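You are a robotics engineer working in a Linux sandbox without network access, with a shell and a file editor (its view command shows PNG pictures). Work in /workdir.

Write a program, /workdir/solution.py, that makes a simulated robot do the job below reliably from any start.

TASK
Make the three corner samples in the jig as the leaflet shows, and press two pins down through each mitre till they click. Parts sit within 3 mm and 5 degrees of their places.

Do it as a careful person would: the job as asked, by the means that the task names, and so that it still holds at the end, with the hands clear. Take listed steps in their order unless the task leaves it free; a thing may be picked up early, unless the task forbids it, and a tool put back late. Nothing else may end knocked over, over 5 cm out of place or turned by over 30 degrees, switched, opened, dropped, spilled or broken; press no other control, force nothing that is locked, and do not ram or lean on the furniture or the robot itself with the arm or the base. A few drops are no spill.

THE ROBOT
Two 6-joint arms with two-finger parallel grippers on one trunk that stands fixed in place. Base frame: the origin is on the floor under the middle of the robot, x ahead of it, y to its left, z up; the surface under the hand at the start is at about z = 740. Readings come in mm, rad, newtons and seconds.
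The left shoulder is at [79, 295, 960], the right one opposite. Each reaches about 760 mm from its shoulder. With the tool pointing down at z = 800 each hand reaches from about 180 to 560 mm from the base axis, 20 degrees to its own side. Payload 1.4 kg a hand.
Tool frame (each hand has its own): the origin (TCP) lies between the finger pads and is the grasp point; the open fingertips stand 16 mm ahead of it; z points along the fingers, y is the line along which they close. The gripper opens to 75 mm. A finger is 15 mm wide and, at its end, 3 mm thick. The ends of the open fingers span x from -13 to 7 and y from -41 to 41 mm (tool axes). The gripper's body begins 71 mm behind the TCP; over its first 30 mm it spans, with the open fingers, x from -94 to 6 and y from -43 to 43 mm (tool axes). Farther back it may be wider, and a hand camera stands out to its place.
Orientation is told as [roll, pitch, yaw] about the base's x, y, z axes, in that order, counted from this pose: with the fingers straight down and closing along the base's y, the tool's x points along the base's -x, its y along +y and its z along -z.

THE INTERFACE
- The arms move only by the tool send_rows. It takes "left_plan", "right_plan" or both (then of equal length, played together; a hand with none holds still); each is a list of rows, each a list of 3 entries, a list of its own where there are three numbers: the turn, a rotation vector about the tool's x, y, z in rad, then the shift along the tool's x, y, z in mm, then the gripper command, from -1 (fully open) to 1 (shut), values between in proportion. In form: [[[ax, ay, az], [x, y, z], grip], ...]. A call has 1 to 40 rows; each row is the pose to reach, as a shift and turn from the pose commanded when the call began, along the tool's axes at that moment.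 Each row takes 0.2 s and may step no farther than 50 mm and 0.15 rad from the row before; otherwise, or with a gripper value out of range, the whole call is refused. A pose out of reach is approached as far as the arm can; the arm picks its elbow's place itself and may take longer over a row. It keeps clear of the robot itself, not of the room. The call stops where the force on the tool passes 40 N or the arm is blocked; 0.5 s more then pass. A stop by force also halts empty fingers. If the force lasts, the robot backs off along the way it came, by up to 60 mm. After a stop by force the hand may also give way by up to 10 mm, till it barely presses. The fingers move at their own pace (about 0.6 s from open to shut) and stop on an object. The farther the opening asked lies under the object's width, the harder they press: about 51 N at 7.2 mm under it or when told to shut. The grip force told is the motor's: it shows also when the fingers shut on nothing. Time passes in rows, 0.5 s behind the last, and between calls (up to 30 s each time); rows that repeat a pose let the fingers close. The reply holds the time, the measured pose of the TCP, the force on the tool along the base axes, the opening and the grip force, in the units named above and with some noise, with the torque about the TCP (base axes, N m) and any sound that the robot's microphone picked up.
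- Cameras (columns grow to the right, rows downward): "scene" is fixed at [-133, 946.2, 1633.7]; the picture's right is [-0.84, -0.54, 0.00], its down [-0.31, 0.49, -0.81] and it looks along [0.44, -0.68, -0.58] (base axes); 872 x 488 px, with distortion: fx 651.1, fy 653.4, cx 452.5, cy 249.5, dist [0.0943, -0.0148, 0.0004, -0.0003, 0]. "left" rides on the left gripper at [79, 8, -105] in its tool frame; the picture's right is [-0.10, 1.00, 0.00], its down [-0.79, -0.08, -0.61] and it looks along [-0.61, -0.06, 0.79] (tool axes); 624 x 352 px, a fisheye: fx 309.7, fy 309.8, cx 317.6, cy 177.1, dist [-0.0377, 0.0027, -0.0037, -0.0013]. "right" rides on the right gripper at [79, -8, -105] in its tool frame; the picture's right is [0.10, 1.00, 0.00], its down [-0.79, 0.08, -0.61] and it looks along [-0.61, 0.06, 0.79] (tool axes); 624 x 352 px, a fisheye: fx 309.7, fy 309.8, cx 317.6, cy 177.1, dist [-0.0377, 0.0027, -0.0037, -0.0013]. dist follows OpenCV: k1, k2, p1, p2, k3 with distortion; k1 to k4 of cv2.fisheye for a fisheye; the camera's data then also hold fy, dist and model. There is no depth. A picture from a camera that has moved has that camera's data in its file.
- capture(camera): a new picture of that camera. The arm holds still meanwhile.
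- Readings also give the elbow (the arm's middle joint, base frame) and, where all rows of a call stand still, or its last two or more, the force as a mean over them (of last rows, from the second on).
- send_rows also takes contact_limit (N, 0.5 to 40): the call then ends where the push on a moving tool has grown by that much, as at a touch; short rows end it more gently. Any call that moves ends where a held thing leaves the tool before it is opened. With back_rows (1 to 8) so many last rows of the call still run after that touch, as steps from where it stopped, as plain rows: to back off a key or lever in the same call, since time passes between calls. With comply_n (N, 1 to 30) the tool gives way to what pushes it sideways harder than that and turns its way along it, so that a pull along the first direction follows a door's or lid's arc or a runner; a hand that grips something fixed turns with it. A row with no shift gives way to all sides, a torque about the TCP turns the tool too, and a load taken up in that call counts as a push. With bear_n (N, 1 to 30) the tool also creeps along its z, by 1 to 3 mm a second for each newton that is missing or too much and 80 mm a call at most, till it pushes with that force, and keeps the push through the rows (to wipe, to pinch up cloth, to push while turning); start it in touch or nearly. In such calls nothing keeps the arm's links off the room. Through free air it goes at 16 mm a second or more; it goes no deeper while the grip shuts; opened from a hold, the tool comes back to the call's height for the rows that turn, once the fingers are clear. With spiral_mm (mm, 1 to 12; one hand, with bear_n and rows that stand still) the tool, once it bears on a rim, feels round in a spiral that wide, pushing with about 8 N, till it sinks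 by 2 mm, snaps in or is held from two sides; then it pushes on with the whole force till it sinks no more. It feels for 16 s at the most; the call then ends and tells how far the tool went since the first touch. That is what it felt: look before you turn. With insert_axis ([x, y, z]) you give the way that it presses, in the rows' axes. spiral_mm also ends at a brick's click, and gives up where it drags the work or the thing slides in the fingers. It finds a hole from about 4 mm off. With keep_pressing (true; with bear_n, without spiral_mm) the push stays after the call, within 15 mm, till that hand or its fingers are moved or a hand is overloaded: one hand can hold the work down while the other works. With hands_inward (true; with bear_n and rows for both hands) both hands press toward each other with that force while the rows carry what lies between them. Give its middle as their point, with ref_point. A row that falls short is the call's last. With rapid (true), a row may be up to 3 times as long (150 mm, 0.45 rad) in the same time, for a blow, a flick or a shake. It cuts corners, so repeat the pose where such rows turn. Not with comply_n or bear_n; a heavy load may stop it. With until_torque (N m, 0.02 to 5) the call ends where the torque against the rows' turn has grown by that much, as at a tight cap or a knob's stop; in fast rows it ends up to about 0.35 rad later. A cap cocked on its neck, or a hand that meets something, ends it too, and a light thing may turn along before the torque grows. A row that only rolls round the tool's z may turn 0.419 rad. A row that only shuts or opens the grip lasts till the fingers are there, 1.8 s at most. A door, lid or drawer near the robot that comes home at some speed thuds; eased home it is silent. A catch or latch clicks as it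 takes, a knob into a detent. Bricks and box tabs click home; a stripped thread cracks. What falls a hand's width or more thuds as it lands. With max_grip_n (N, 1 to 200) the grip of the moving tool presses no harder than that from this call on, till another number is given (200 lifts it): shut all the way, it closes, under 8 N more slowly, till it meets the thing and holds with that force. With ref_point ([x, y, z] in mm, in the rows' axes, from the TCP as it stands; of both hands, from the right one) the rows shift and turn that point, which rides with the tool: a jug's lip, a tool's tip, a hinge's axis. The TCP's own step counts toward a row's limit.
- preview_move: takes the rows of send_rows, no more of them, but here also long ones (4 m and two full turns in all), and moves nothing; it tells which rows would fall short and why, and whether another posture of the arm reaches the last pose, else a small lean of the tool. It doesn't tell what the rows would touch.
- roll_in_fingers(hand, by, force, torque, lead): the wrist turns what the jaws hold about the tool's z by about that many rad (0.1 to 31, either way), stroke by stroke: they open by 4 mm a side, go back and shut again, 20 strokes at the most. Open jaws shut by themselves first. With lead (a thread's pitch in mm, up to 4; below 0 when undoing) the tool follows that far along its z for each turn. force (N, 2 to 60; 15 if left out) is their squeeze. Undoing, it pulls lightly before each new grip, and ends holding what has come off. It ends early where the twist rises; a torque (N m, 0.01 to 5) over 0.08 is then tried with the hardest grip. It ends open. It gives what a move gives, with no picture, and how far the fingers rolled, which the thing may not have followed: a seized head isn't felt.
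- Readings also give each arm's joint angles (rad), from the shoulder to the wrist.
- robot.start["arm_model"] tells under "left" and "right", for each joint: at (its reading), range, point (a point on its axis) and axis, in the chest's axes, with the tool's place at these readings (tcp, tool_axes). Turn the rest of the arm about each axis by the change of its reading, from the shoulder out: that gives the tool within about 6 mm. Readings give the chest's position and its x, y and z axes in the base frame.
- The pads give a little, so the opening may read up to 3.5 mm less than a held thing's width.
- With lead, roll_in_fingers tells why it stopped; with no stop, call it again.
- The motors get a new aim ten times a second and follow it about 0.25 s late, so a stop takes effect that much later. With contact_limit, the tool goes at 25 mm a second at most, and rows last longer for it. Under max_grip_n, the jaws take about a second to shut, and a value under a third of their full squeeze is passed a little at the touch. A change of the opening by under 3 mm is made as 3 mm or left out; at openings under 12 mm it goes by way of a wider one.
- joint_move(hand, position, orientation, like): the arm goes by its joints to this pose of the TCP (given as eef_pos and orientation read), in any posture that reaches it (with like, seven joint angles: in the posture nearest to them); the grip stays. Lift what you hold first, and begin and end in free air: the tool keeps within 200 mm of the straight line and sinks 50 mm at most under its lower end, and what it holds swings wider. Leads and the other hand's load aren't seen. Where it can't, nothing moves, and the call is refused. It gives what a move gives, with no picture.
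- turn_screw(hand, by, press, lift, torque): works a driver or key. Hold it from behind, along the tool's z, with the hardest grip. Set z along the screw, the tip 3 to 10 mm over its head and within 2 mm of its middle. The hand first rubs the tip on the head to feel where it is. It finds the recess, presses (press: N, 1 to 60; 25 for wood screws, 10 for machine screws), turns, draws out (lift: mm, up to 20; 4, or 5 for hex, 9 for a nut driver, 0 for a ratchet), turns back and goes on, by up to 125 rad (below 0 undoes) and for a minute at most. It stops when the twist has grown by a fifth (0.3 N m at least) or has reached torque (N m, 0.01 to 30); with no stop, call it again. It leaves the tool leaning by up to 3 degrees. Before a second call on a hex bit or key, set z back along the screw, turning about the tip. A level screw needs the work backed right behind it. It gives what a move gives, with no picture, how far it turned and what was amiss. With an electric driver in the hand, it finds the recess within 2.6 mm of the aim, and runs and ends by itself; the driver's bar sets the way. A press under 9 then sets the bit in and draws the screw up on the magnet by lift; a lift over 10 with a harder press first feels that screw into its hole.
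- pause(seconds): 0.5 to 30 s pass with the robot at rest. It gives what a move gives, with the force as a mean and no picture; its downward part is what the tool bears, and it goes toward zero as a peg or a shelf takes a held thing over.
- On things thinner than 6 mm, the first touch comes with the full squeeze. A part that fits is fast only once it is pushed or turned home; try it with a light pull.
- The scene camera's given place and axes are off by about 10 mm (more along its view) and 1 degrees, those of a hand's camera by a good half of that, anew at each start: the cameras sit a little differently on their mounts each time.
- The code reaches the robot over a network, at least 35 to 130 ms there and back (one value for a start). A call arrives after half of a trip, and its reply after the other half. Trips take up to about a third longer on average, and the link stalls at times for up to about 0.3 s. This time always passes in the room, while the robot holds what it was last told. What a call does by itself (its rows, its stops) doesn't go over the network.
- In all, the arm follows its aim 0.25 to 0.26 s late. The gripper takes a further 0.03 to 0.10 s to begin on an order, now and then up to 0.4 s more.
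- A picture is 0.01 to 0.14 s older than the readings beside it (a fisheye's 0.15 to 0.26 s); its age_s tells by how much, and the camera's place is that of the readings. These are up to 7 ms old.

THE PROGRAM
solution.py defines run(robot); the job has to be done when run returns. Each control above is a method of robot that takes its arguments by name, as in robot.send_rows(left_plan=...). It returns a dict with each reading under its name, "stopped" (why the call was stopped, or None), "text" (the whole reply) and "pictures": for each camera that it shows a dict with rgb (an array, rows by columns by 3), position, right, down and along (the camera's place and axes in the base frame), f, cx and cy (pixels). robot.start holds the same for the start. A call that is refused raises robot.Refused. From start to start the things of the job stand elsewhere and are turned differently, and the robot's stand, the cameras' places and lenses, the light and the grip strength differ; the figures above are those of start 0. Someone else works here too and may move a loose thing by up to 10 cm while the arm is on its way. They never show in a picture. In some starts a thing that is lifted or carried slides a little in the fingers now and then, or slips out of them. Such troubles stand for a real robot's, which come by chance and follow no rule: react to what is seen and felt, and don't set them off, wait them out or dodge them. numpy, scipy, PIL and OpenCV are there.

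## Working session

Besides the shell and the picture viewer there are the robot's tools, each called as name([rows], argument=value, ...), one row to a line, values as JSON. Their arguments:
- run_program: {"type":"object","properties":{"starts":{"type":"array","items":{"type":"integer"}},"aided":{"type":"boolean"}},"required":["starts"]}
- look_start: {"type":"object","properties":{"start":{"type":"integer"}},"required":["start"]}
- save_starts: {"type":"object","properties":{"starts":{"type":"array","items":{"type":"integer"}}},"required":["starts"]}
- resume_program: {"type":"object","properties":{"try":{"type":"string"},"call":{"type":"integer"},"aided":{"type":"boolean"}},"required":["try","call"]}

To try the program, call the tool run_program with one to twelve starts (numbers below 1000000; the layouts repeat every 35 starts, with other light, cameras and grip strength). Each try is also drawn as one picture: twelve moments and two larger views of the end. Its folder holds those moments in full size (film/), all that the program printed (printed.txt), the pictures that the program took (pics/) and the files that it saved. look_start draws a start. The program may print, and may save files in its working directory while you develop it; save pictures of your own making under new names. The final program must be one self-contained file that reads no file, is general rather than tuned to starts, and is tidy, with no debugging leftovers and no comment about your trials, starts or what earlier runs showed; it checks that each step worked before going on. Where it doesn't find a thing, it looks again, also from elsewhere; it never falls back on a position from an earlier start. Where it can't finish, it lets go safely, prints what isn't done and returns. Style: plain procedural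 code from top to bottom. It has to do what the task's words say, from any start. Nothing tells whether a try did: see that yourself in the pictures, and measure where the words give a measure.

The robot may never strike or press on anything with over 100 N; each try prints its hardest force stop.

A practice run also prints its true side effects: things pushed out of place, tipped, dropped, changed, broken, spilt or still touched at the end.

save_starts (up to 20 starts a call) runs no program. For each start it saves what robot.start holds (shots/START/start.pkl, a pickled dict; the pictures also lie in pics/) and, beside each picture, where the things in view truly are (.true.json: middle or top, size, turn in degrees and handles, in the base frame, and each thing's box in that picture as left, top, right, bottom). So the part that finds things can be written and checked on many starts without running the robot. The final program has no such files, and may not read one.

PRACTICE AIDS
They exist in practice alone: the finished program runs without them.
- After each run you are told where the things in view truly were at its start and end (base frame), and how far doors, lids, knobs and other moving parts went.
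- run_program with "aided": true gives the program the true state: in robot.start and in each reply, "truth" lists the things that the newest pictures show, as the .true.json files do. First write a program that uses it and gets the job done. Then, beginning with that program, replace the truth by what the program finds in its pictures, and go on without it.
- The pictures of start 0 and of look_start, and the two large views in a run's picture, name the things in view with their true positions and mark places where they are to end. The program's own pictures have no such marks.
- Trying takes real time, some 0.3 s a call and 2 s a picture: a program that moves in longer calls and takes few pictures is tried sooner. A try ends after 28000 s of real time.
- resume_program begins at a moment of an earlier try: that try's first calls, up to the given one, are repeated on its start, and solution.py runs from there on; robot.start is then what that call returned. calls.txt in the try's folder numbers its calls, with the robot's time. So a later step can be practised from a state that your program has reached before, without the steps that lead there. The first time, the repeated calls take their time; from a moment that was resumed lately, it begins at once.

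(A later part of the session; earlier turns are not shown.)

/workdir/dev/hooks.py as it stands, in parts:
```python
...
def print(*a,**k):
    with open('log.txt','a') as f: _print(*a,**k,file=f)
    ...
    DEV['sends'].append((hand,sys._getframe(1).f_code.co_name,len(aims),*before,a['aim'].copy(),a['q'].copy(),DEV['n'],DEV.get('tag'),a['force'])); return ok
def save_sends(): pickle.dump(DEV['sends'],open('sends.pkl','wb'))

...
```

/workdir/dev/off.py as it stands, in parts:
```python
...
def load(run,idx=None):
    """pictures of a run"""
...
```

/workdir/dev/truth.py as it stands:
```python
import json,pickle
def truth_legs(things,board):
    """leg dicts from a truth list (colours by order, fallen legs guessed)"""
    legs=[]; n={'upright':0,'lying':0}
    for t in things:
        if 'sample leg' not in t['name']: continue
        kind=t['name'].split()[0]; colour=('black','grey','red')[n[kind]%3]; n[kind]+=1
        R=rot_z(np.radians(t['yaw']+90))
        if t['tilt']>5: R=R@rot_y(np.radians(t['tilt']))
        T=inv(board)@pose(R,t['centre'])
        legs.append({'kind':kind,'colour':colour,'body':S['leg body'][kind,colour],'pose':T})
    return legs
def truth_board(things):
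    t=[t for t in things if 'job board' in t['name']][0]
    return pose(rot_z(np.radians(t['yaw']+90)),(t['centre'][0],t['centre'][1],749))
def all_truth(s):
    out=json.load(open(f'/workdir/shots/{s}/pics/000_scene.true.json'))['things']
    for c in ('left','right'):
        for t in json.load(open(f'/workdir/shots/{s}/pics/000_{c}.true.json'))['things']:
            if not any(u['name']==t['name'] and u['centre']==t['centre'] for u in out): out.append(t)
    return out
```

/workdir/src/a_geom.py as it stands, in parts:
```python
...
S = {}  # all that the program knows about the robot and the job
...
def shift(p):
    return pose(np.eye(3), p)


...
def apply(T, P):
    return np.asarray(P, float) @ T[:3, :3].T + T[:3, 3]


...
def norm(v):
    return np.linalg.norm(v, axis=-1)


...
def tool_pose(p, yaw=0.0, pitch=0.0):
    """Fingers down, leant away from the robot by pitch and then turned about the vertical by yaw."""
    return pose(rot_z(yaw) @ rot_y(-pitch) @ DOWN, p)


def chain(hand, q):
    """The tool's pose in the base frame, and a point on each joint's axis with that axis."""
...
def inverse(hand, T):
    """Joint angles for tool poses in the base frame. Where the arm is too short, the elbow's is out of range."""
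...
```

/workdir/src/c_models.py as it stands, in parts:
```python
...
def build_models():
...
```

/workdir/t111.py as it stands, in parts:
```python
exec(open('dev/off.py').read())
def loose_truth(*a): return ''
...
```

```bash
cd /workdir && f(){ sed -E 's/ +/ /g; s/\[ /[/g; s/array//g; s/ along [-0-9.]+ est t[0-9]+//; s/[(),]//g' | cut -c1-135; }; echo 320; awk '/DROP 2/,/DROP 5/' runs/042_start320/log.txt | grep -E "DROP|seek|refit|fallen|down|shut|STOP|aimed X" | f; for s in 332 339; do echo == $s; grep -E "DROP|seek|refit|fallen|down|shut|swung|RESULT|STOP|aimed X" runs/042_start$s/log.txt | f; done
```

```text
320
DROP 2 [21.33 35.54 138.72] left pitch 0.20 t 261
 seek 45 40 0.80 [33.56 62.1 14.1 ] [-0.55 -0.83 -0.06] | true [26. 51. 13.] t87 d [0.7 0.7 0.3]
 refit 42 0.83 [33.56 62.1 14.13] [-0.55 -0.83 -0.06] 2.0 0.32 0.12 | true [-60. 60. 12.] t2 d [86.7 -8.3 1.4]
 fallen [32.73 60.85 14.04] [-0.55 -0.83 -0.06] 17 [4.9 0.  15.4] [0.67 0.27 -0.7 ] [-0.37 0.93 0. ]
 refit 43 0.85 [32.93 62.3 14.06] [-0.48 -0.87 -0.06] 1.5 0.27 0.00 | true [26. 51. 13.] t87 d [0.9 0.4 0.3]
 down 46 [2.76 0.77 2.2 ] [4.9 0. 15.4] 7.7 [-0.6 0.98 2.47] | true [26. 50. 13.] t87 d [0.4 0.5 0.3]
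 shut 0.0 0.0 [8.41 0. 14.86] [0.63 -0.56 -0.54]
 seek 45 49 0.76 [24.68 36.39 12.04] [0.66 0.75 0.05] | true [32. 45. 13.] t87 d [1. 0.7 -0.4]
 refit 51 0.84 [25.19 36.29 12.58] [0.62 0.78 0.06] 23.0 0.17 0.32 | true [32. 45. 13.] t87 d [1. 1. 0.3]
 fallen [39.87 54.59 13.92] [-0.62 -0.78 -0.06] None
DROP 5 [-35.4 -98.16 104.51] right pitch 0.30 t 465
== 332
DROP 2 [30.35 37.26 138.58] left pitch 0.40 t 131
 seek 45 20 0.66 [30.27 65.91 15.75] [0.41 -0.9 -0.13] | true [-60. 100. 12.] t2 d [95.4 -45.4 2.2]
 refit 22 0.73 [30.25 66.29 15.01] [0.41 -0.91 -0.1 ] 0.5 0.24 0.05 | true [35. 54. 13.] t87 d [0.4 1. 0.8]
 fallen [30.25 66.29 15.01] [0.41 -0.91 -0.1 ] None
DROP 0 [-5.54 130.76 130.22] left pitch 0.20 t 205
 seek 45 28 0.79 [-5.17 127.18 1.22] [0.01 -1. 0.03] | true [-5. 117. 1.] t87 d [-0. -2.3 0.6]
 refit 30 0.87 [-4.84 127.58 0.5 ] [-0. -1. 0.06] 23.5 0.19 0.76 | true [-5. 117. 1.] t87 d [0.1 -1.9 0.2]
 fallen [-4.92 103.62 1.88] [0.  1.  -0.06] 0.5 [0.3  0.  14.44] [0.13 -0.  -0.99] [0.99 -0.  0.13]
 refit 31 0.87 [-5.27 104.08 1.79] [0.03 1. -0.05] 0.0 0.83 0.00 | true [-5. 117. 1.] t87 d [0.1 -0.4 0.2]
 down 34 [0.93 -0.47 1.07] [0.3 0. 14.44] 7.5 [-0.46 0.15 1.55] | true [-5. 117. 1.] t87 d [0.1 -0.9 0.2]
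 shut 3.0 22.0 [0.68 -0. 15.4 ] [1. -0.07 0.04]
 swung 40 | true [-47. 99. 16.] t5 d [1. 0.1 -0.8]
RESULT 3.0 head [0.68 -0. 15.4 ] tip [7.8 -1.77 39.3 ] -> [6.97 -2.05 39.42] | true [-53. 110. 80.] t5 d [1.2 0.3 -0.6] t 318
DROP 5 [15.86 -94.33 138.13] right pitch 0.20 t 356
 seek 45 48 0.63 [11.29 -87.24 1.17] [-0.19 0.98 0.06] | true [9. -79. 1.] t87 d [-0.1 4. 1. ]
 refit 50 0.72 [11.37 -87.68 -0.5 ] [-0.19 0.97 0.14] 23.0 0.02 0.17 | true [9. -79. 1.] t87 d [0. 3.5 0.3]
 fallen [6.93 -64.84 2.84] [0.19 -0.97 -0.14] None
== 339
DROP 2 [22.36 35.73 138.77] left pitch 0.40 t 124
 seek 45 20 0.80 [21.41 63.37 13.45] [0.04 -1. -0.03] | true [-60. 100. 12.] t2 d [82. -49.1 1. ]
 refit 22 0.86 [21.11 63.31 13.46] [0.06 -1. -0.03] 0.0 0.30 0.11 | true [22. 51. 13.] t87 d [-0.1 -0.2 0. ]
 fallen [21.08 63.81 13.47] [0.06 -1.  -0.03] 9 [-3.  0.  15.4] [0.37 0.17 -0.91] [0.66 -0.74 0.13]
 refit 23 0.88 [20.97 63.64 13.48] [0.06 -1. -0.04] 0.5 0.30 0.00 | true [22. 51. 13.] t87 d [-0.3 0.2 0. ]
 down 27 [-1.73 2.54 1.64] [-3. 0. 15.4] 7.0 [-1.79 1.25 3.1 ] | true [7. 56. 7.] t55 d [14.7 -4.8 6. ]
 shut 0.3 12.2 [-3.94 0. 17.03] [-0.56 0.82 -0.14]
 seek 45 30 0.75 [-33.53 67.89 0.48] [0.72 -0.7 0.07] | true [-25. 60. 1.] t87 d [0.4 -0.8 0.4]
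 refit 32 0.84 [-32.76 67.88 0.54] [0.68 -0.73 0.06] 23.5 0.16 0.33 | true [-25. 60. 1.] t87 d [0.8 -1.2 0.2]
 fallen [-16.35 50.42 1.9 ] [-0.68 0.73 -0.06] 0.5 [3.9 0.  14.9] [0.39 -0.41 -0.83] [0.73 0.68 0. ]
 refit 33 0.84 [-16.56 49.98 1.88] [-0.67 0.74 -0.06] 0.0 0.48 0.00 | true [-25. 60. 1.] t87 d [0.1 -0.7 0.2]
 down 36 [0.78 -0.53 1.1 ] [3.9 0. 14.9] 6.2 [-1.56 1.41 3.68] | true [-25. 60. 1.] t87 d [0.4 -1.1 0.2]
 shut 3.3 9.1 [5.28 -0. 15.29] [0.85 0.03 -0.52]
 STOP left stopped in row 3 left hand: the held thing left the tool; the commanded pose is now the measured one stopped in row 3 left h
 swung 40 | true [-60. 60. 12.] t2 d [14.3 -35.1 -11. ]
 seek 45 43 0.79 [-1.04 -10.59 1.85] [-0.45 0.89 -0.05] | true [-7. 0. 1.] t87 d [0.3 0.5 0.2]
 refit 45 0.85 [-1.14 -10.59 1.84] [-0.45 0.89 -0.05] 0.5 0.47 0.13 | true [-7. 0. 1.] t87 d [0.3 0.6 0.2]
 fallen [-1.14 -10.59 1.84] [-0.45 0.89 -0.05] 9 [4.9  0.  15.12] [0.37 -0.53 -0.76] [0.82 0.58 0. ]
 refit 46 0.85 [-0.83 -10.43 1.84] [-0.46 0.88 -0.05] 0.5 0.44 0.00 | true [-7. 0. 1.] t87 d [0.4 0.6 0.2]
 down 50 [0.06 -0.7 1.07] [4.9 0. 15.12] 7.4 [-1.65 1.25 2.42] | true [-7. 0. 1.] t87 d [0.4 0.6 0.2]
 shut 0.9 12.3 [6.07 0. 15.54] [0.8 0.1 -0.6]
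 seek 45 53 0.81 [-9.02 -8.47 3.32] [-0.57 0.82 -0.08] | true [-16. 2. 1.] t87 d [-0.1 -0.2 1.3]
 refit 55 0.82 [-9.16 -8.64 3.03] [-0.55 0.83 -0.07] 1.0 0.44 0.04 | true [-16. 2. 1.] t87 d [-0.1 -0.3 1.1]
 fallen [-9.44 -8.23 3. ] [-0.55 0.83 -0.07] 0.5 [3.9 -2.  14.9] [0.36 -0.34 -0.87] [0.82 0.55 0.13]
 refit 56 0.86 [-9.08 -8.49 3.08] [-0.56 0.83 -0.08] 1.5 0.70 0.00 | true [-16. 2. 1.] t87 d [-0.1 -0.2 1.1]
 down 59 [1.4 -0.02 1.7 ] [3.9 -2. 14.9] 7.6 [-0.1 0.07 0.95] | true [-15. 3. 1.] t87 d [-1.6 -0.3 1. ]
 shut 2.8 20.3 [5.24 -0. 15.9 ] [0.91 -0.08 -0.4 ]
 STOP left stopped in row 3 left hand: the held thing left the tool; the commanded pose is now the measured one heard: thud | stopped i
 swung 64 | true [-60. -20. 12.] t3 d [14.1 38.7 3.9]
 seek 45 67 0.78 [-16.76 -32.57 1.78] [-0.93 -0.36 -0.05] | true [-29. -37. 1.] t87 d [0.6 -0.1 0.2]
 refit 69 0.82 [-16.51 -32.8 1.89] [-0.94 -0.34 -0.06] 1.0 0.34 0.02 | true [-29. -37. 1.] t87 d [0.7 -0. 0.2]
 fallen [-16.98 -32.97 1.86] [-0.94 -0.34 -0.06] 9 [-1.  0.  14.78] [0.09 0.05 -1. ] [0.48 -0.88 0. ]
 refit 70 0.86 [-16.82 -32.62 1.83] [-0.93 -0.35 -0.05] 0.5 0.88 0.00 | true [-29. -37. 1.] t87 d [0.5 -0. 0.2]
 down 78 [0.56 -0.61 0.72] [-1. 0. 14.78] 6.8 [-1.62 1.96 2.36] | true [-29. -37. 1.] t87 d [0.5 -0. 0.2]
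 shut 2.6 55.7 [-1.31 -0. 15.49] [-0.99 -0.09 -0.05]
 seek 45 81 0.83 [-7.86 -31.05 1.93] [-0.89 -0.46 -0.05] | true [-19. -37. 1.] t87 d [0.1 0.2 0.2]
 refit 83 0.86 [-8.02 -30.31 2.78] [-0.87 -0.49 -0.06] 1.5 0.28 0.05 | true [-19. -37. 1.] t87 d [0.1 0.5 1. ]
 fallen [-8.88 -30.8  2.71] [-0.87 -0.49 -0.06] 0.5 [3.9 0.  14.9] [0.49 0.28 -0.83] [-0.49 0.87 0. ]
 refit 84 0.86 [-8.11 -30.32 2.7 ] [-0.87 -0.5 -0.06] 2.0 0.30 0.00 | true [-19. -37. 1.] t87 d [0.1 0.5 0.9]
 down 87 [-0.25 -0.02 1.07] [3.9 0. 14.9] 7.8 [-1.64 2.22 3.13] | true [-19. -37. 1.] t87 d [-1.2 -0.3 0.9]
 shut 3.0 17.9 [4.31 -0. 15.92] [0.86 0.02 -0.51]
 STOP left stopped in row 3 left hand: the held thing left the tool; the commanded pose is now the measured one stopped in row 3 left h
 swung 89 | true [-36. 19. 1.] t87 d [-4.4 0.3 -6.7]
 seek 45 92 0.86 [-45.8 19.66 0.53] [1. -0.01 0.07] | true [-36. 19. 1.] t87 d [2.7 0.5 0.3]
 refit 94 0.88 [-45.8 19.62 0.51] [1. -0.01 0.06] 23.0 0.02 0.25 | true [-36. 19. 1.] t87 d [2.7 0.5 0.2]
 fallen [-22.34 19.41 1.9 ] [-1.  0.01 -0.06] 9 [4.9  0.  14.93] [0.48 -0.  -0.88] [0.01 1.  0. ]
 refit 95 0.86 [-21.33 19.29 2.08] [-1. 0.01 -0.06] 2.5 0.39 0.00 | true [-36. 19. 1.] t87 d [2.2 0.5 0.3]
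 down 98 [0.91 -1.61 0.94] [4.9 0. 14.93] 7.0 [-1.79 1.23 3.64] | true [-36. 19. 1.] t87 d [0.2 0.5 0.2]
 shut 0.8 15.7 [6.16 0. 15.31] [0.91 -0. -0.42]
 seek 45 101 0.81 [-4.41 20.62 1.97] [-1. 0.03 -0.06] | true [-17. 21. 1.] t87 d [0.1 -0. 0.2]
 refit 103 0.83 [-4.02 21.15 2.53] [-1. -0.01 -0.05] 1.0 0.29 0.08 | true [-17. 21. 1.] t87 d [0.5 0. 0.9]
 fallen [-4.52 21.15 2.5 ] [-1.  -0.01 -0.05] 0.5 [3.9 0.  14.9] [0.56 0.01 -0.83] [-0.01 1.  0. ]
 refit 104 0.83 [-3.99 21.03 2.51] [-1. 0. -0.08] 1.5 0.45 0.00 | true [-17. 21. 1.] t87 d [0.6 0. 0.5]
 down 107 [1.34 -0.84 1.23] [3.9 0. 14.9] 6.2 [-1.03 1. 1.38] | true [-17. 21. 1.] t87 d [-0.4 0.1 0.4]
 shut 3.1 8.3 [5.65 0. 15.16] [0.86 0.06 -0.5 ]
 STOP left stopped in row 3 left hand: the held thing left the tool; the commanded pose is now the measured one stopped in row 3 left h
 swung 110 | true [-35. 20. 1.] t87 d [-10.1 5.8 -3.9]
```

```bash
cd /workdir && f(){ sed -E 's/ +/ /g; s/\[ /[/g; s/array//g; s/ along [-0-9.]+ est t[0-9]+//; s/[(),]//g; s/ d \[.*//' | cut -c1-110; }; for s in 318 322 338 323; do echo == $s; grep -E "DROP|light|fallen|shut|swing|swung|RESULT|STOP|aimed X|seek (1|2|4)[05][0]" runs/042_start$s/log.txt | f | awk '/STOP/{if(p)next;p=1;print;next}{p=0;print}'; done
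```

```text
== 318
DROP 2 [-57.17 20.54 78.54] right pitch 0.50 t 134
light False
 fallen [-78.84 3.74 2.02] [0.23 0.97 -0.06] None
DROP 5 [-23.21 -97.25 116.84] right pitch 0.40 t 220
light True
 fallen [-37.69 -62.91 3. ] [0.36 -0.93 -0.07] 0.5 [2.9  2.  14.51] [-0.04 0.19 -0.98] [-0.98 -0.22 0. ]
 shut 3.4 8.8 [2.77 0. 15.88] [0.99 -0.02 -0.14]
 swing 36 lie 1.71 first 0.80 last 0.40 | true [-34. -99. 30.] t54
 swung 40 | true [-45. -100. 17.] t11
RESULT 2.5 head [2.77 0. 15.88] tip [12.97 -0.56 38.7 ] -> [10.23 -1.17 39.47] | true [-67. -103. 72.] t7
DROP 0 [-15.9 124.91 123.09] left pitch 0.70 t 327
light True
 fallen [-7.02 99.3  1.83] [-0.24 0.97 -0.06] 0.5 [3.9 0.  14.9] [0.21 -0.35 -0.91] [0.96 0.24 0.13]
 shut 3.4 8.7 [5.15 -0. 15.94] [0.94 -0.08 -0.33]
 swing 56 lie 1.91 first 0.80 last 0.70 | true [-31. 99. 28.] t64
 STOP left stopped in row 3 left hand: the held thing left the tool; the commanded pose is now the measured on
 swung 57 | true [-35. 100. 1.] t87
 fallen [-22.06 101.08 2.01] [-1.  -0.08 -0.04] 9 [4.9  0.  14.93] [0.48 -0.03 -0.88] [0.07 1.  0. ]
 shut 0.6 19.2 [6.04 0. 15.16] [0.85 -0.15 -0.51]
 fallen [-7.86 99.91 1.91] [-1.  0.03 -0.03] 0.5 [3.9 0.  14.9] [0.48 -0.02 -0.88] [0.03 1.  0. ]
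 shut 3.4 8.8 [5.46 0. 15.05] [0.92 0.03 -0.39]
 swing 81 lie 1.97 first 0.80 last 0.70 | true [-34. 106. 18.] t67
 swung 82 | true [-36. 99. 1.] t87
 fallen [14.62 195.13 7.67] [-0.07 -1.  0.04] None
== 322
DROP 0 [12.94 141.2 137.59] left pitch 0.30 t 157
light True
 fallen [26.  139.71 12.9 ] [-1.  0.03 -0.04] 9 [4.9  0.  15.03] [0.56 -0.01 -0.83] [0.03 1.  0. ]
 shut 1.0 12.1 [6.55 0. 16.27] [0.85 0.01 -0.52]
 fallen [-2.48 140.18 2.23] [-1.  0.  -0.07] 0.5 [3.9 0.  14.9] [0.56 -0.  -0.83] [0. 1. 0.]
 shut 2.8 18.6 [5.64 0. 15.37] [0.86 0.02 -0.52]
 swing 43 lie 2.11 first 0.80 last 0.30 | true [-31. 99. 25.] t76
 swung 50 | true [-47. 100. 16.] t5
RESULT 2.9 head [5.64 0. 15.37] tip [10.92 0.42 39.8 ] -> [11.15 1.04 39.77] | true [-64. 107. 75.] t5
DROP 2 [28.64 36.93 138.71] left pitch 0.50 t 395
light False
 seek 100 66 0.48 [26.09 25.5 13.1 ] [-0.2 -0.98 -0.03] | true [23. 11. 13.] t87
 seek 100 70 0.47 [26.38 25.31 12.77] [-0.22 -0.98 0. ] | true [23. 11. 13.] t87
 seek 150 74 0.81 [-111.27 155.97 1.21] [0.7 -0.71 -0.01] | true [-60. -20. 12.] t3
 seek 400 82 0.55 [272.07 -163.08 -8.98] [-0.21 -0.98 -0. ] | unseen
 seek 400 86 0.53 [272.39 -183.15 -9.68] [-0.3 -0.95 0.03] | unseen
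 fallen None None
== 338
DROP 5 [-2.77 -95.72 131.76] right pitch 0.00 t 133
light False
 fallen [3.52 -71.66 1.99] [-0.33 -0.94 -0.03] 0.5 [0.3  0.  14.44] [0.13 -0.02 -0.99] [0.97 -0.19 0.13]
 aimed X 33 [0 0]
 shut 2.7 51.2 [0.28 0. 15.29] [-1. -0.08 0.02]
 swing 35 lie -1.55 first -0.20 last 0.00 | true [-87. -100. 25.] t81
 STOP right stopped in row 3 right hand: the held thing left the tool; the commanded pose is now the measured 
 swung 37 | true [-85. -99. 1.] t87
 fallen [-97.03 -96.67 2.21] [0.98 -0.19 -0.04] 9 [-1.  0.  14.78] [0.07 -0.07 -1. ] [-0.71 -0.7  0. ]
 shut 1.1 11.1 [-1.69 0. 16.42] [0.89 -0.45 0.1 ]
 fallen [-23.06 -88.74 1.15] [0.71 -0.71 -0.03] 0.5 [-2.3  0.  14.51] [0.14 -0.14 -0.98] [-0.71 -0.71 0. ]
 shut 2.5 50.9 [-3.19 0. 15.25] [0.98 0.09 0.19]
 swing 57 lie 1.38 first 0.80 last 0.10 | true [-33. -103. 36.] t31
 swung 62 | true [-47. -102. 14.] t8
RESULT 2.5 head [-3.19 0. 15.25] tip [-4. 2.25 40.13] -> [-4.07 1.84 40.16] | true [-50. -102. 88.] t5
DROP 2 [-22.5 27.16 117.48] right pitch 0.10 t 458
light True
 fallen [15.15 31.34 1.92] [-1.  -0.03 -0.05] 13 [-2.3  -2.  15.21] [0.17 -0.11 -0.98] [-0.54 -0.84 0. ]
 shut 0.0 0.7 [-3.01 -0. 16.42] [-0.88 0.46 -0.13]
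 fallen [13.8  28.63 2.85] [-0.98 0.15 -0.09] 13 [-2.3  0.  15.21] [0.14 -0.14 -0.98] [-0.68 -0.73 0. ]
 aimed X 92 [0 0]
 shut 0.0 0.0 [-4.41 -0. 17.32] [-0.85 0.53 -0.06]
 fallen [10.79 20.41 1.59] [-0.92 0.39 -0.03] 9 [-2.3  -2.  14.99] [0.15 -0.13 -0.98] [-0.64 -0.77 0. ]
 shut 1.1 10.5 [-2.36 -0. 16.15] [-0.96 0.24 -0.16]
 fallen [-8.4  16.43 1.97] [-0.75 0.65 -0.06] 0.5 [3.9 0.  14.9] [0.48 -0.3  -0.83] [0.54 0.84 0. ]
 shut 3.4 8.0 [4.51 0. 15.78] [0.85 0.14 -0.51]
 swing 120 lie 2.11 first 0.80 last 0.10 | true [-31. 22. 25.] t75
 STOP right None right hand out of reach approached as far as the arm can: row 1 row 1: the arm would meet the
 swung 136 | true [-37. 17. 6.] t66
 STOP right stopped in row 5 right hand: the held thing left the tool; the commanded pose is now the measured 
 fallen [-21.65 21.73 1.54] [-0.97 -0.25 -0.03] 9 [4.9  0.  14.93] [0.46 0.12 -0.88] [-0.25 0.97 0. ]
 shut 0.4 23.2 [6.18 -0. 15.41] [0.89 -0.05 -0.45]
 fallen [-7.71 21.52 1.99] [-0.96 -0.26 -0.06] 0.5 [3.9 0.  14.9] [0.54 0.15 -0.83] [-0.26 0.96 0. ]
 shut 3.3 7.7 [4.81 -0. 15.6 ] [0.86 0.02 -0.5 ]
 swing 155 lie 2.10 first 0.80 last 0.10 | true [-30. 20. 25.] t75
 STOP right stopped in row 3 right hand: the held thing left the tool; the commanded pose is now the measured 
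 swung 156 | true [-30. 15. 1.] t87
 fallen [-17.54 14.1  2. ] [-0.99 0.11 -0.03] 9 [-1.  0.  14.78] [0.08 -0.06 -1. ] [-0.65 -0.76 0. ]
 shut 2.9 21.6 [-1.33 0. 16.01] [-0.87 0.5 -0.03]
 fallen [-11.39 12.04 2. ] [-0.73 0.68 -0.06] 0.5 [3.9 2.  14.9] [0.41 -0.38 -0.83] [0.68 0.73 0. ]
 shut 3.0 17.1 [4.5 0. 16.13] [0.86 -0.06 -0.5 ]
 swing 177 lie 2.09 first 0.80 last 0.10 | true [-32. 20. 26.] t78
 STOP right None right hand out of reach approached as far as the arm can: row 1 row 1: the arm would meet the
 swung 193 | true [-36. 18. 7.] t69
 STOP right stopped in row 2 right hand: the held thing left the tool; the commanded pose is now the measured 
RESULT 0.0 head [4.5 0. 16.13] tip [27.25 -1.49 5.87] -> [27.25 -1.49 5.87] | true [-36. 18. 7.] t69
== 323
DROP 0 [7.37 138.05 136.09] left pitch 0.20 t 121
light True
 fallen [-2.16 114.35 1.97] [0.4  0.92 -0.03] 0.5 [-3.  2.  14.62] [0.12 0.27 -0.96] [0.92 -0.4  0. ]
 shut 3.0 19.6 [-3.91 0. 15.79] [0.94 -0.06 0.32]
 swing 27 lie 1.24 first 0.80 last 0.20 | true [-39. 102. 33.] t24
 STOP left stopped in row 4 left hand: the held thing left the tool; the commanded pose is now the measured on
 swung 28 | true [-35. 102. 1.] t87
 fallen [-21.47 102.47 1. ] [-1.  -0.02 0.02] 9 [4.9  0.  14.93] [0.48 0.01 -0.88] [-0.02 1.  0. ]
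 shut 0.0 1.7 [6.16 -0. 15.47] [0.89 0.05 -0.45]
 fallen [-9.43 21.13 2.84] [-0.52 0.85 -0.07] 0.5 [3.9 2.  14.9] [0.22 -0.52 -0.83] [0.92 0.39 0. ]
 shut 3.3 8.0 [5.36 0. 15.66] [0.86 -0.12 -0.49]
 swing 50 lie 2.09 first 0.80 last 0.20 | true [-31. 98. 26.] t77
 swung 56 | true [-44. 101. 17.] t18
RESULT 2.6 head [5.36 0. 15.66] tip [11.97 -3.07 39.58] -> [8.92 -0.13 40.41] | true [-66. 115. 102.] t17
DROP 2 [-13.89 28.81 124.63] left pitch 0.30 t 422
light False
 fallen [-41.82 47.13 1.94] [0.89 -0.45 -0.03] 9 [4.9  0.  14.93] [0.43 -0.22 -0.88] [0.45 0.89 0. ]
 shut 0.7 19.1 [5.69 0. 15.82] [-0.89 0.04 0.46]
 fallen [-23.23 47.92 1.18] [0.89 -0.45 -0.03] 0.5 [3.9 0.  14.9] [0.43 -0.22 -0.88] [0.45 0.89 0. ]
 shut 2.6 51.0 [5.33 -0. 15.42] [-0.86 -0.02 0.51]
 swing 84 lie -1.04 first -0.20 last 0.30 | true [-84. 18. 30.] t46
 swung 93 | true [-73. 20. 15.] t4
RESULT 2.6 head [5.33 -0. 15.42] tip [13.63 -0.45 39. ] -> [13.63 -0.45 39. ] | true [-79. 28. 94.] t4
```

```bash
cd /workdir && grep -n "def joint_margins" -A10 src/a_geom.py; grep -n "def posture_cost" -A8 src/*.py; grep -h "robot's body\|meet" runs/03[3-9]*/log.txt runs/04*/log.txt | sed -E 's/.*\((row [0-9]+: )?//' | cut -c1-60 | sed -E 's/[0-9.]+/N/g' | sort | uniq -c | sort -rn | head -5; grep -l "robot's body" runs/03[3-9]*/log.txt runs/04*/log.txt
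```

```text
152:def joint_margins(q):
153-    return np.minimum(q - JOINT_LOW, JOINT_HIGH - q)
154-
155-
156-def jacobian(hand, q, point=(0, 0, 0)):
157-    """How a point of the tool moves, and the tool turns, with each joint (base axes)."""
158-    T, points, axes = chain(hand, q)
159-    return np.vstack([np.cross(axes, apply(T, point) - points).T, axes.T])
160-
161-
162-def gravity_torques(hand, q):
src/e_plan.py:111:def posture_cost(q):
src/e_plan.py-112-    """Grows as the arm stretches out, the wrist rolls aside or a joint nears its stop."""
src/e_plan.py-113-    tight = np.maximum(0.35 - joint_margins(q), 0) / 0.25
src/e_plan.py-114-    return (tight ** 2).sum(-1) + np.maximum(1.15 - q[..., 2], 0) ** 2 * 1.5 + 0.4 * (q[..., 4] - np.pi / 2) ** 2
src/e_plan.py-115-
src/e_plan.py-116-
src/e_plan.py-117-def tools_at(place, grasps):
src/e_plan.py-118-    """The tool's poses for grasps of a leg at a place; a skew turns each about its pads."""
src/e_plan.py-119-    T = place['pose'] @ grasps
     56 the arm would meet the robot's body; short by N mm and N
      1 right hand): the held thing left the tool; the commanded pos
runs/033_start183/log.txt
runs/035_start23/log.txt
runs/035_start28/log.txt
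runs/038_start201/log.txt
runs/040_start273/log.txt
runs/041_start303/log.txt
runs/041_start312/log.txt
runs/042_start338/log.txt
runs/042_start347/log.txt
```

```bash
cd /workdir && cat > t112.py <<'EOF'
exec(open('dev/off.py').read())
import re
L=pickle.load(open('runs/042_start347/S.pkl','rb')); S.update(L); build_models()
for f in ['033_start183','035_start23','035_start28','038_start201','040_start273']:
    ls=open(f'runs/{f}/log.txt').read().split('\n')
    for i,l in enumerate(ls):
        if "robot's body" in l: print(f, ls[i-1][:110].strip(),'||',re.sub(' +',' ',l[l.index('short by'):][:40]), l[-30:])
for f in sorted(glob.glob('runs/0[34]*/sends.pkl')):
    if "robot's body" not in open(f.replace('sends.pkl','log.txt')).read(): continue
    last=None
    for s in pickle.load(open(f,'rb')):
        if np.array_equal(s[5],s[6]):
            T,pts,_=chain(s[0],s[6])
            if last is None or norm(pts[4]-last)>20: print(f[5:17],s[0],s[1],'elbow',pts[2].round(),'j3',pts[3].round(),'wrist',pts[4].round(),pts[5].round(),'cam',apply(T,(105,0,-120)).round(),T[:3,2].round(1))
            last=pts[4]
for hand,p in (('right',(320+17+12.7,-82,749+21)),):
    T=tool_pose(p,0,0.8)@shift((-0.6,0,-15)); q=inverse(hand,T); _,pts,_=chain(hand,q); print(pts.round(),apply(T,(105,0,-120)).round())
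EOF
python t112.py; grep -n "room body\|shelf body" -A3 src/c_models.py | head -20
```

```text
033_start183 lying grey t 607 left n1 c6.1 w18 skew0.0 from [-134.  -51.   56.] [ 0.75 -0.43 -0.5 ] to [ 60.   6. 118.] [ 0 || short by 13.0 mm and 0.017 rad) [-166.96 rad) [-166.96  -34.34  113.37]
035_start23 t 1014 left n2 c10.4 w30 skew0.0 from [-124.  162.   20.] [ 0.19  0.46 -0.87] to [ 39. 240.  66.] [ 0.87 -0. || short by 22.0 mm and 0.087 rad) [-119.21 rad) [-119.21  151.42   69.25]
035_start23 leg 148 0.52 144 [ 0.2  1.1 -0.1 -2.9  3.9 -2.6] || short by 9.0 mm and 0.017 rad) [-125.88  rad) [-125.88  155.38   41.02]
035_start23 leg 149 0.61 99 [ 0.3  0.1  0.1  2.8  9.4 -1. ] || short by 15.0 mm and 0.035 rad) [-125.35 rad) [-125.35  155.73   41.21]
035_start23 t 1084 left n2 c10.5 w30 skew0.0 from [-119.  176.   20.] [ 0.19  0.46 -0.87] to [ 39. 240.  51.] [ 0.87 -0. || short by 9.0 mm and 0.122 rad) [-129.63  rad) [-129.63  170.39   68.87]
035_start28 t 903 right n2 c11.1 w30 skew0.0 from [-126.   43.   20.] [ 0.21  0.61 -0.77] to [-111. -185.   67.] [-0.66  0 || short by 12.0 mm and 0.0 rad) [-134.66  rad) [-134.66   21.3    67.93]
038_start201 lying red t 274 right n3 c14.9 w30 skew0.0 from [-197. -231.   12.] [ 0.14  0.48 -0.87] to [-114.  -70.   65.] || short by 19.0 mm and 0.0 rad) [-194.86 - rad) [-194.86 -249.48   68.48]
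040_start273 lying red t 264 right n1 c4.9 w18 skew0.0 from [-134.  -34.   36.] [ 0.05 -0.17 -0.98] to [  60. -147.  119.] || short by 6.0 mm and 0.017 rad) [-131.46  rad) [-131.46  -27.44   81.28]
95:    S['shelf body'] = make_body([(box(-200, 150, -420, 420, 600, 905), 'hand')], 12)
96:    S['room body'] = make_body([(box(-215, 700, -900, 900, -60, -9), 'green'), (box(-215, 0, 495, 680, -9, 25), 'hand')], 12)
97-    S['leaflet body'] = make_body([(prism(1, -212, 212, [(-2, -9), (190, -9), (190, 256), (126, 256)]), 'hand')], 12)
98-    S['unseen body'] = make_body([(box(-215, 260, -470, 520, -9, 100), 'green')])
99-    S['grasps'] = {kind: leg_grasps(kind) for kind in LEG_AXES}Traceback (most recent call last):
  File "/workdir/t112.py", line 9, in <module>
    if "robot's body" not in open(f.replace('sends.pkl','log.txt')).read(): continue
                             ~~~~^^^^^^^^^^^^^^^^^^^^^^^^^^^^^^^^^^
FileNotFoundError: [Errno 2] No such file or directory: 'runs/030_start143/log.txt'
```

```bash
cd /workdir && cat > t112.py <<'EOF'
exec(open('dev/off.py').read())
L=pickle.load(open('runs/042_start347/S.pkl','rb')); S.update(L); build_models()
for run,ns in (('042_start347',(58,59)),('042_start338',(57,58,59,60,120,121,122)),('035_start23',(148,149))):
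  for n in ns:
    d=pickle.load(open(f'runs/{run}/c{n:03d}.pkl','rb')); T,pts,_=chain(d['hand'],d['q']); print(run,n,d['hand'],pts[2:].round().astype(int).tolist(),apply(T,(105,0,-120)).round(),T[:3,2].round(1))
EOF
python t112.py
```

```text
042_start347 58 right [[124, -228, 1213], [225, -115, 1010], [253, -84, 950], [253, -84, 950]] [182. -76. 811.] [ 0.7  0.  -0.7]
042_start347 59 right [[135, -214, 1206], [221, -115, 991], [249, -83, 930], [249, -83, 930]] [178. -75. 791.] [ 0.7  0.  -0.7]
042_start338 57 right [[62, -299, 1223], [181, -250, 1006], [232, -228, 958], [232, -228, 958]] [ 177. -224.  812.] [ 0.8 -0.  -0.6]
042_start338 58 right [[93, -288, 1224], [219, -241, 1010], [261, -226, 951], [261, -226, 951]] [ 174. -226.  822.] [ 0.6  0.  -0.8]
042_start338 59 right [[105, -285, 1223], [261, -235, 1031], [293, -225, 965], [293, -225, 965]] [ 183. -225.  854.] [ 0.5 -0.  -0.9]
042_start338 60 right [[136, -279, 1217], [307, -231, 1038], [328, -225, 967], [328, -225, 967]] [ 200. -226.  878.] [ 0.3 -0.  -1. ]
042_start338 120 right [[119, -237, 1216], [213, -138, 1003], [246, -103, 947], [246, -103, 947]] [186. -95. 803.] [ 0.8  0.  -0.6]
042_start338 121 right [[132, -222, 1210], [209, -139, 984], [241, -104, 927], [241, -104, 927]] [178. -98. 784.] [ 0.8  0.  -0.7]
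042_start338 122 right [[129, -226, 1211], [208, -140, 988], [240, -105, 930], [240, -105, 930]] [177. -99. 788.] [ 0.8  0.  -0.7]
035_start23 148 left [[146, 92, 1126], [233, -117, 1016], [222, -92, 947], [222, -92, 947]] [265.  56. 975.] [ 0.1  0.4 -0.9]
035_start23 149 left [[142, 86, 1121], [218, -113, 987], [208, -88, 918], [208, -88, 918]] [261.  56. 947.] [ 0.2  0.4 -0.9]
```

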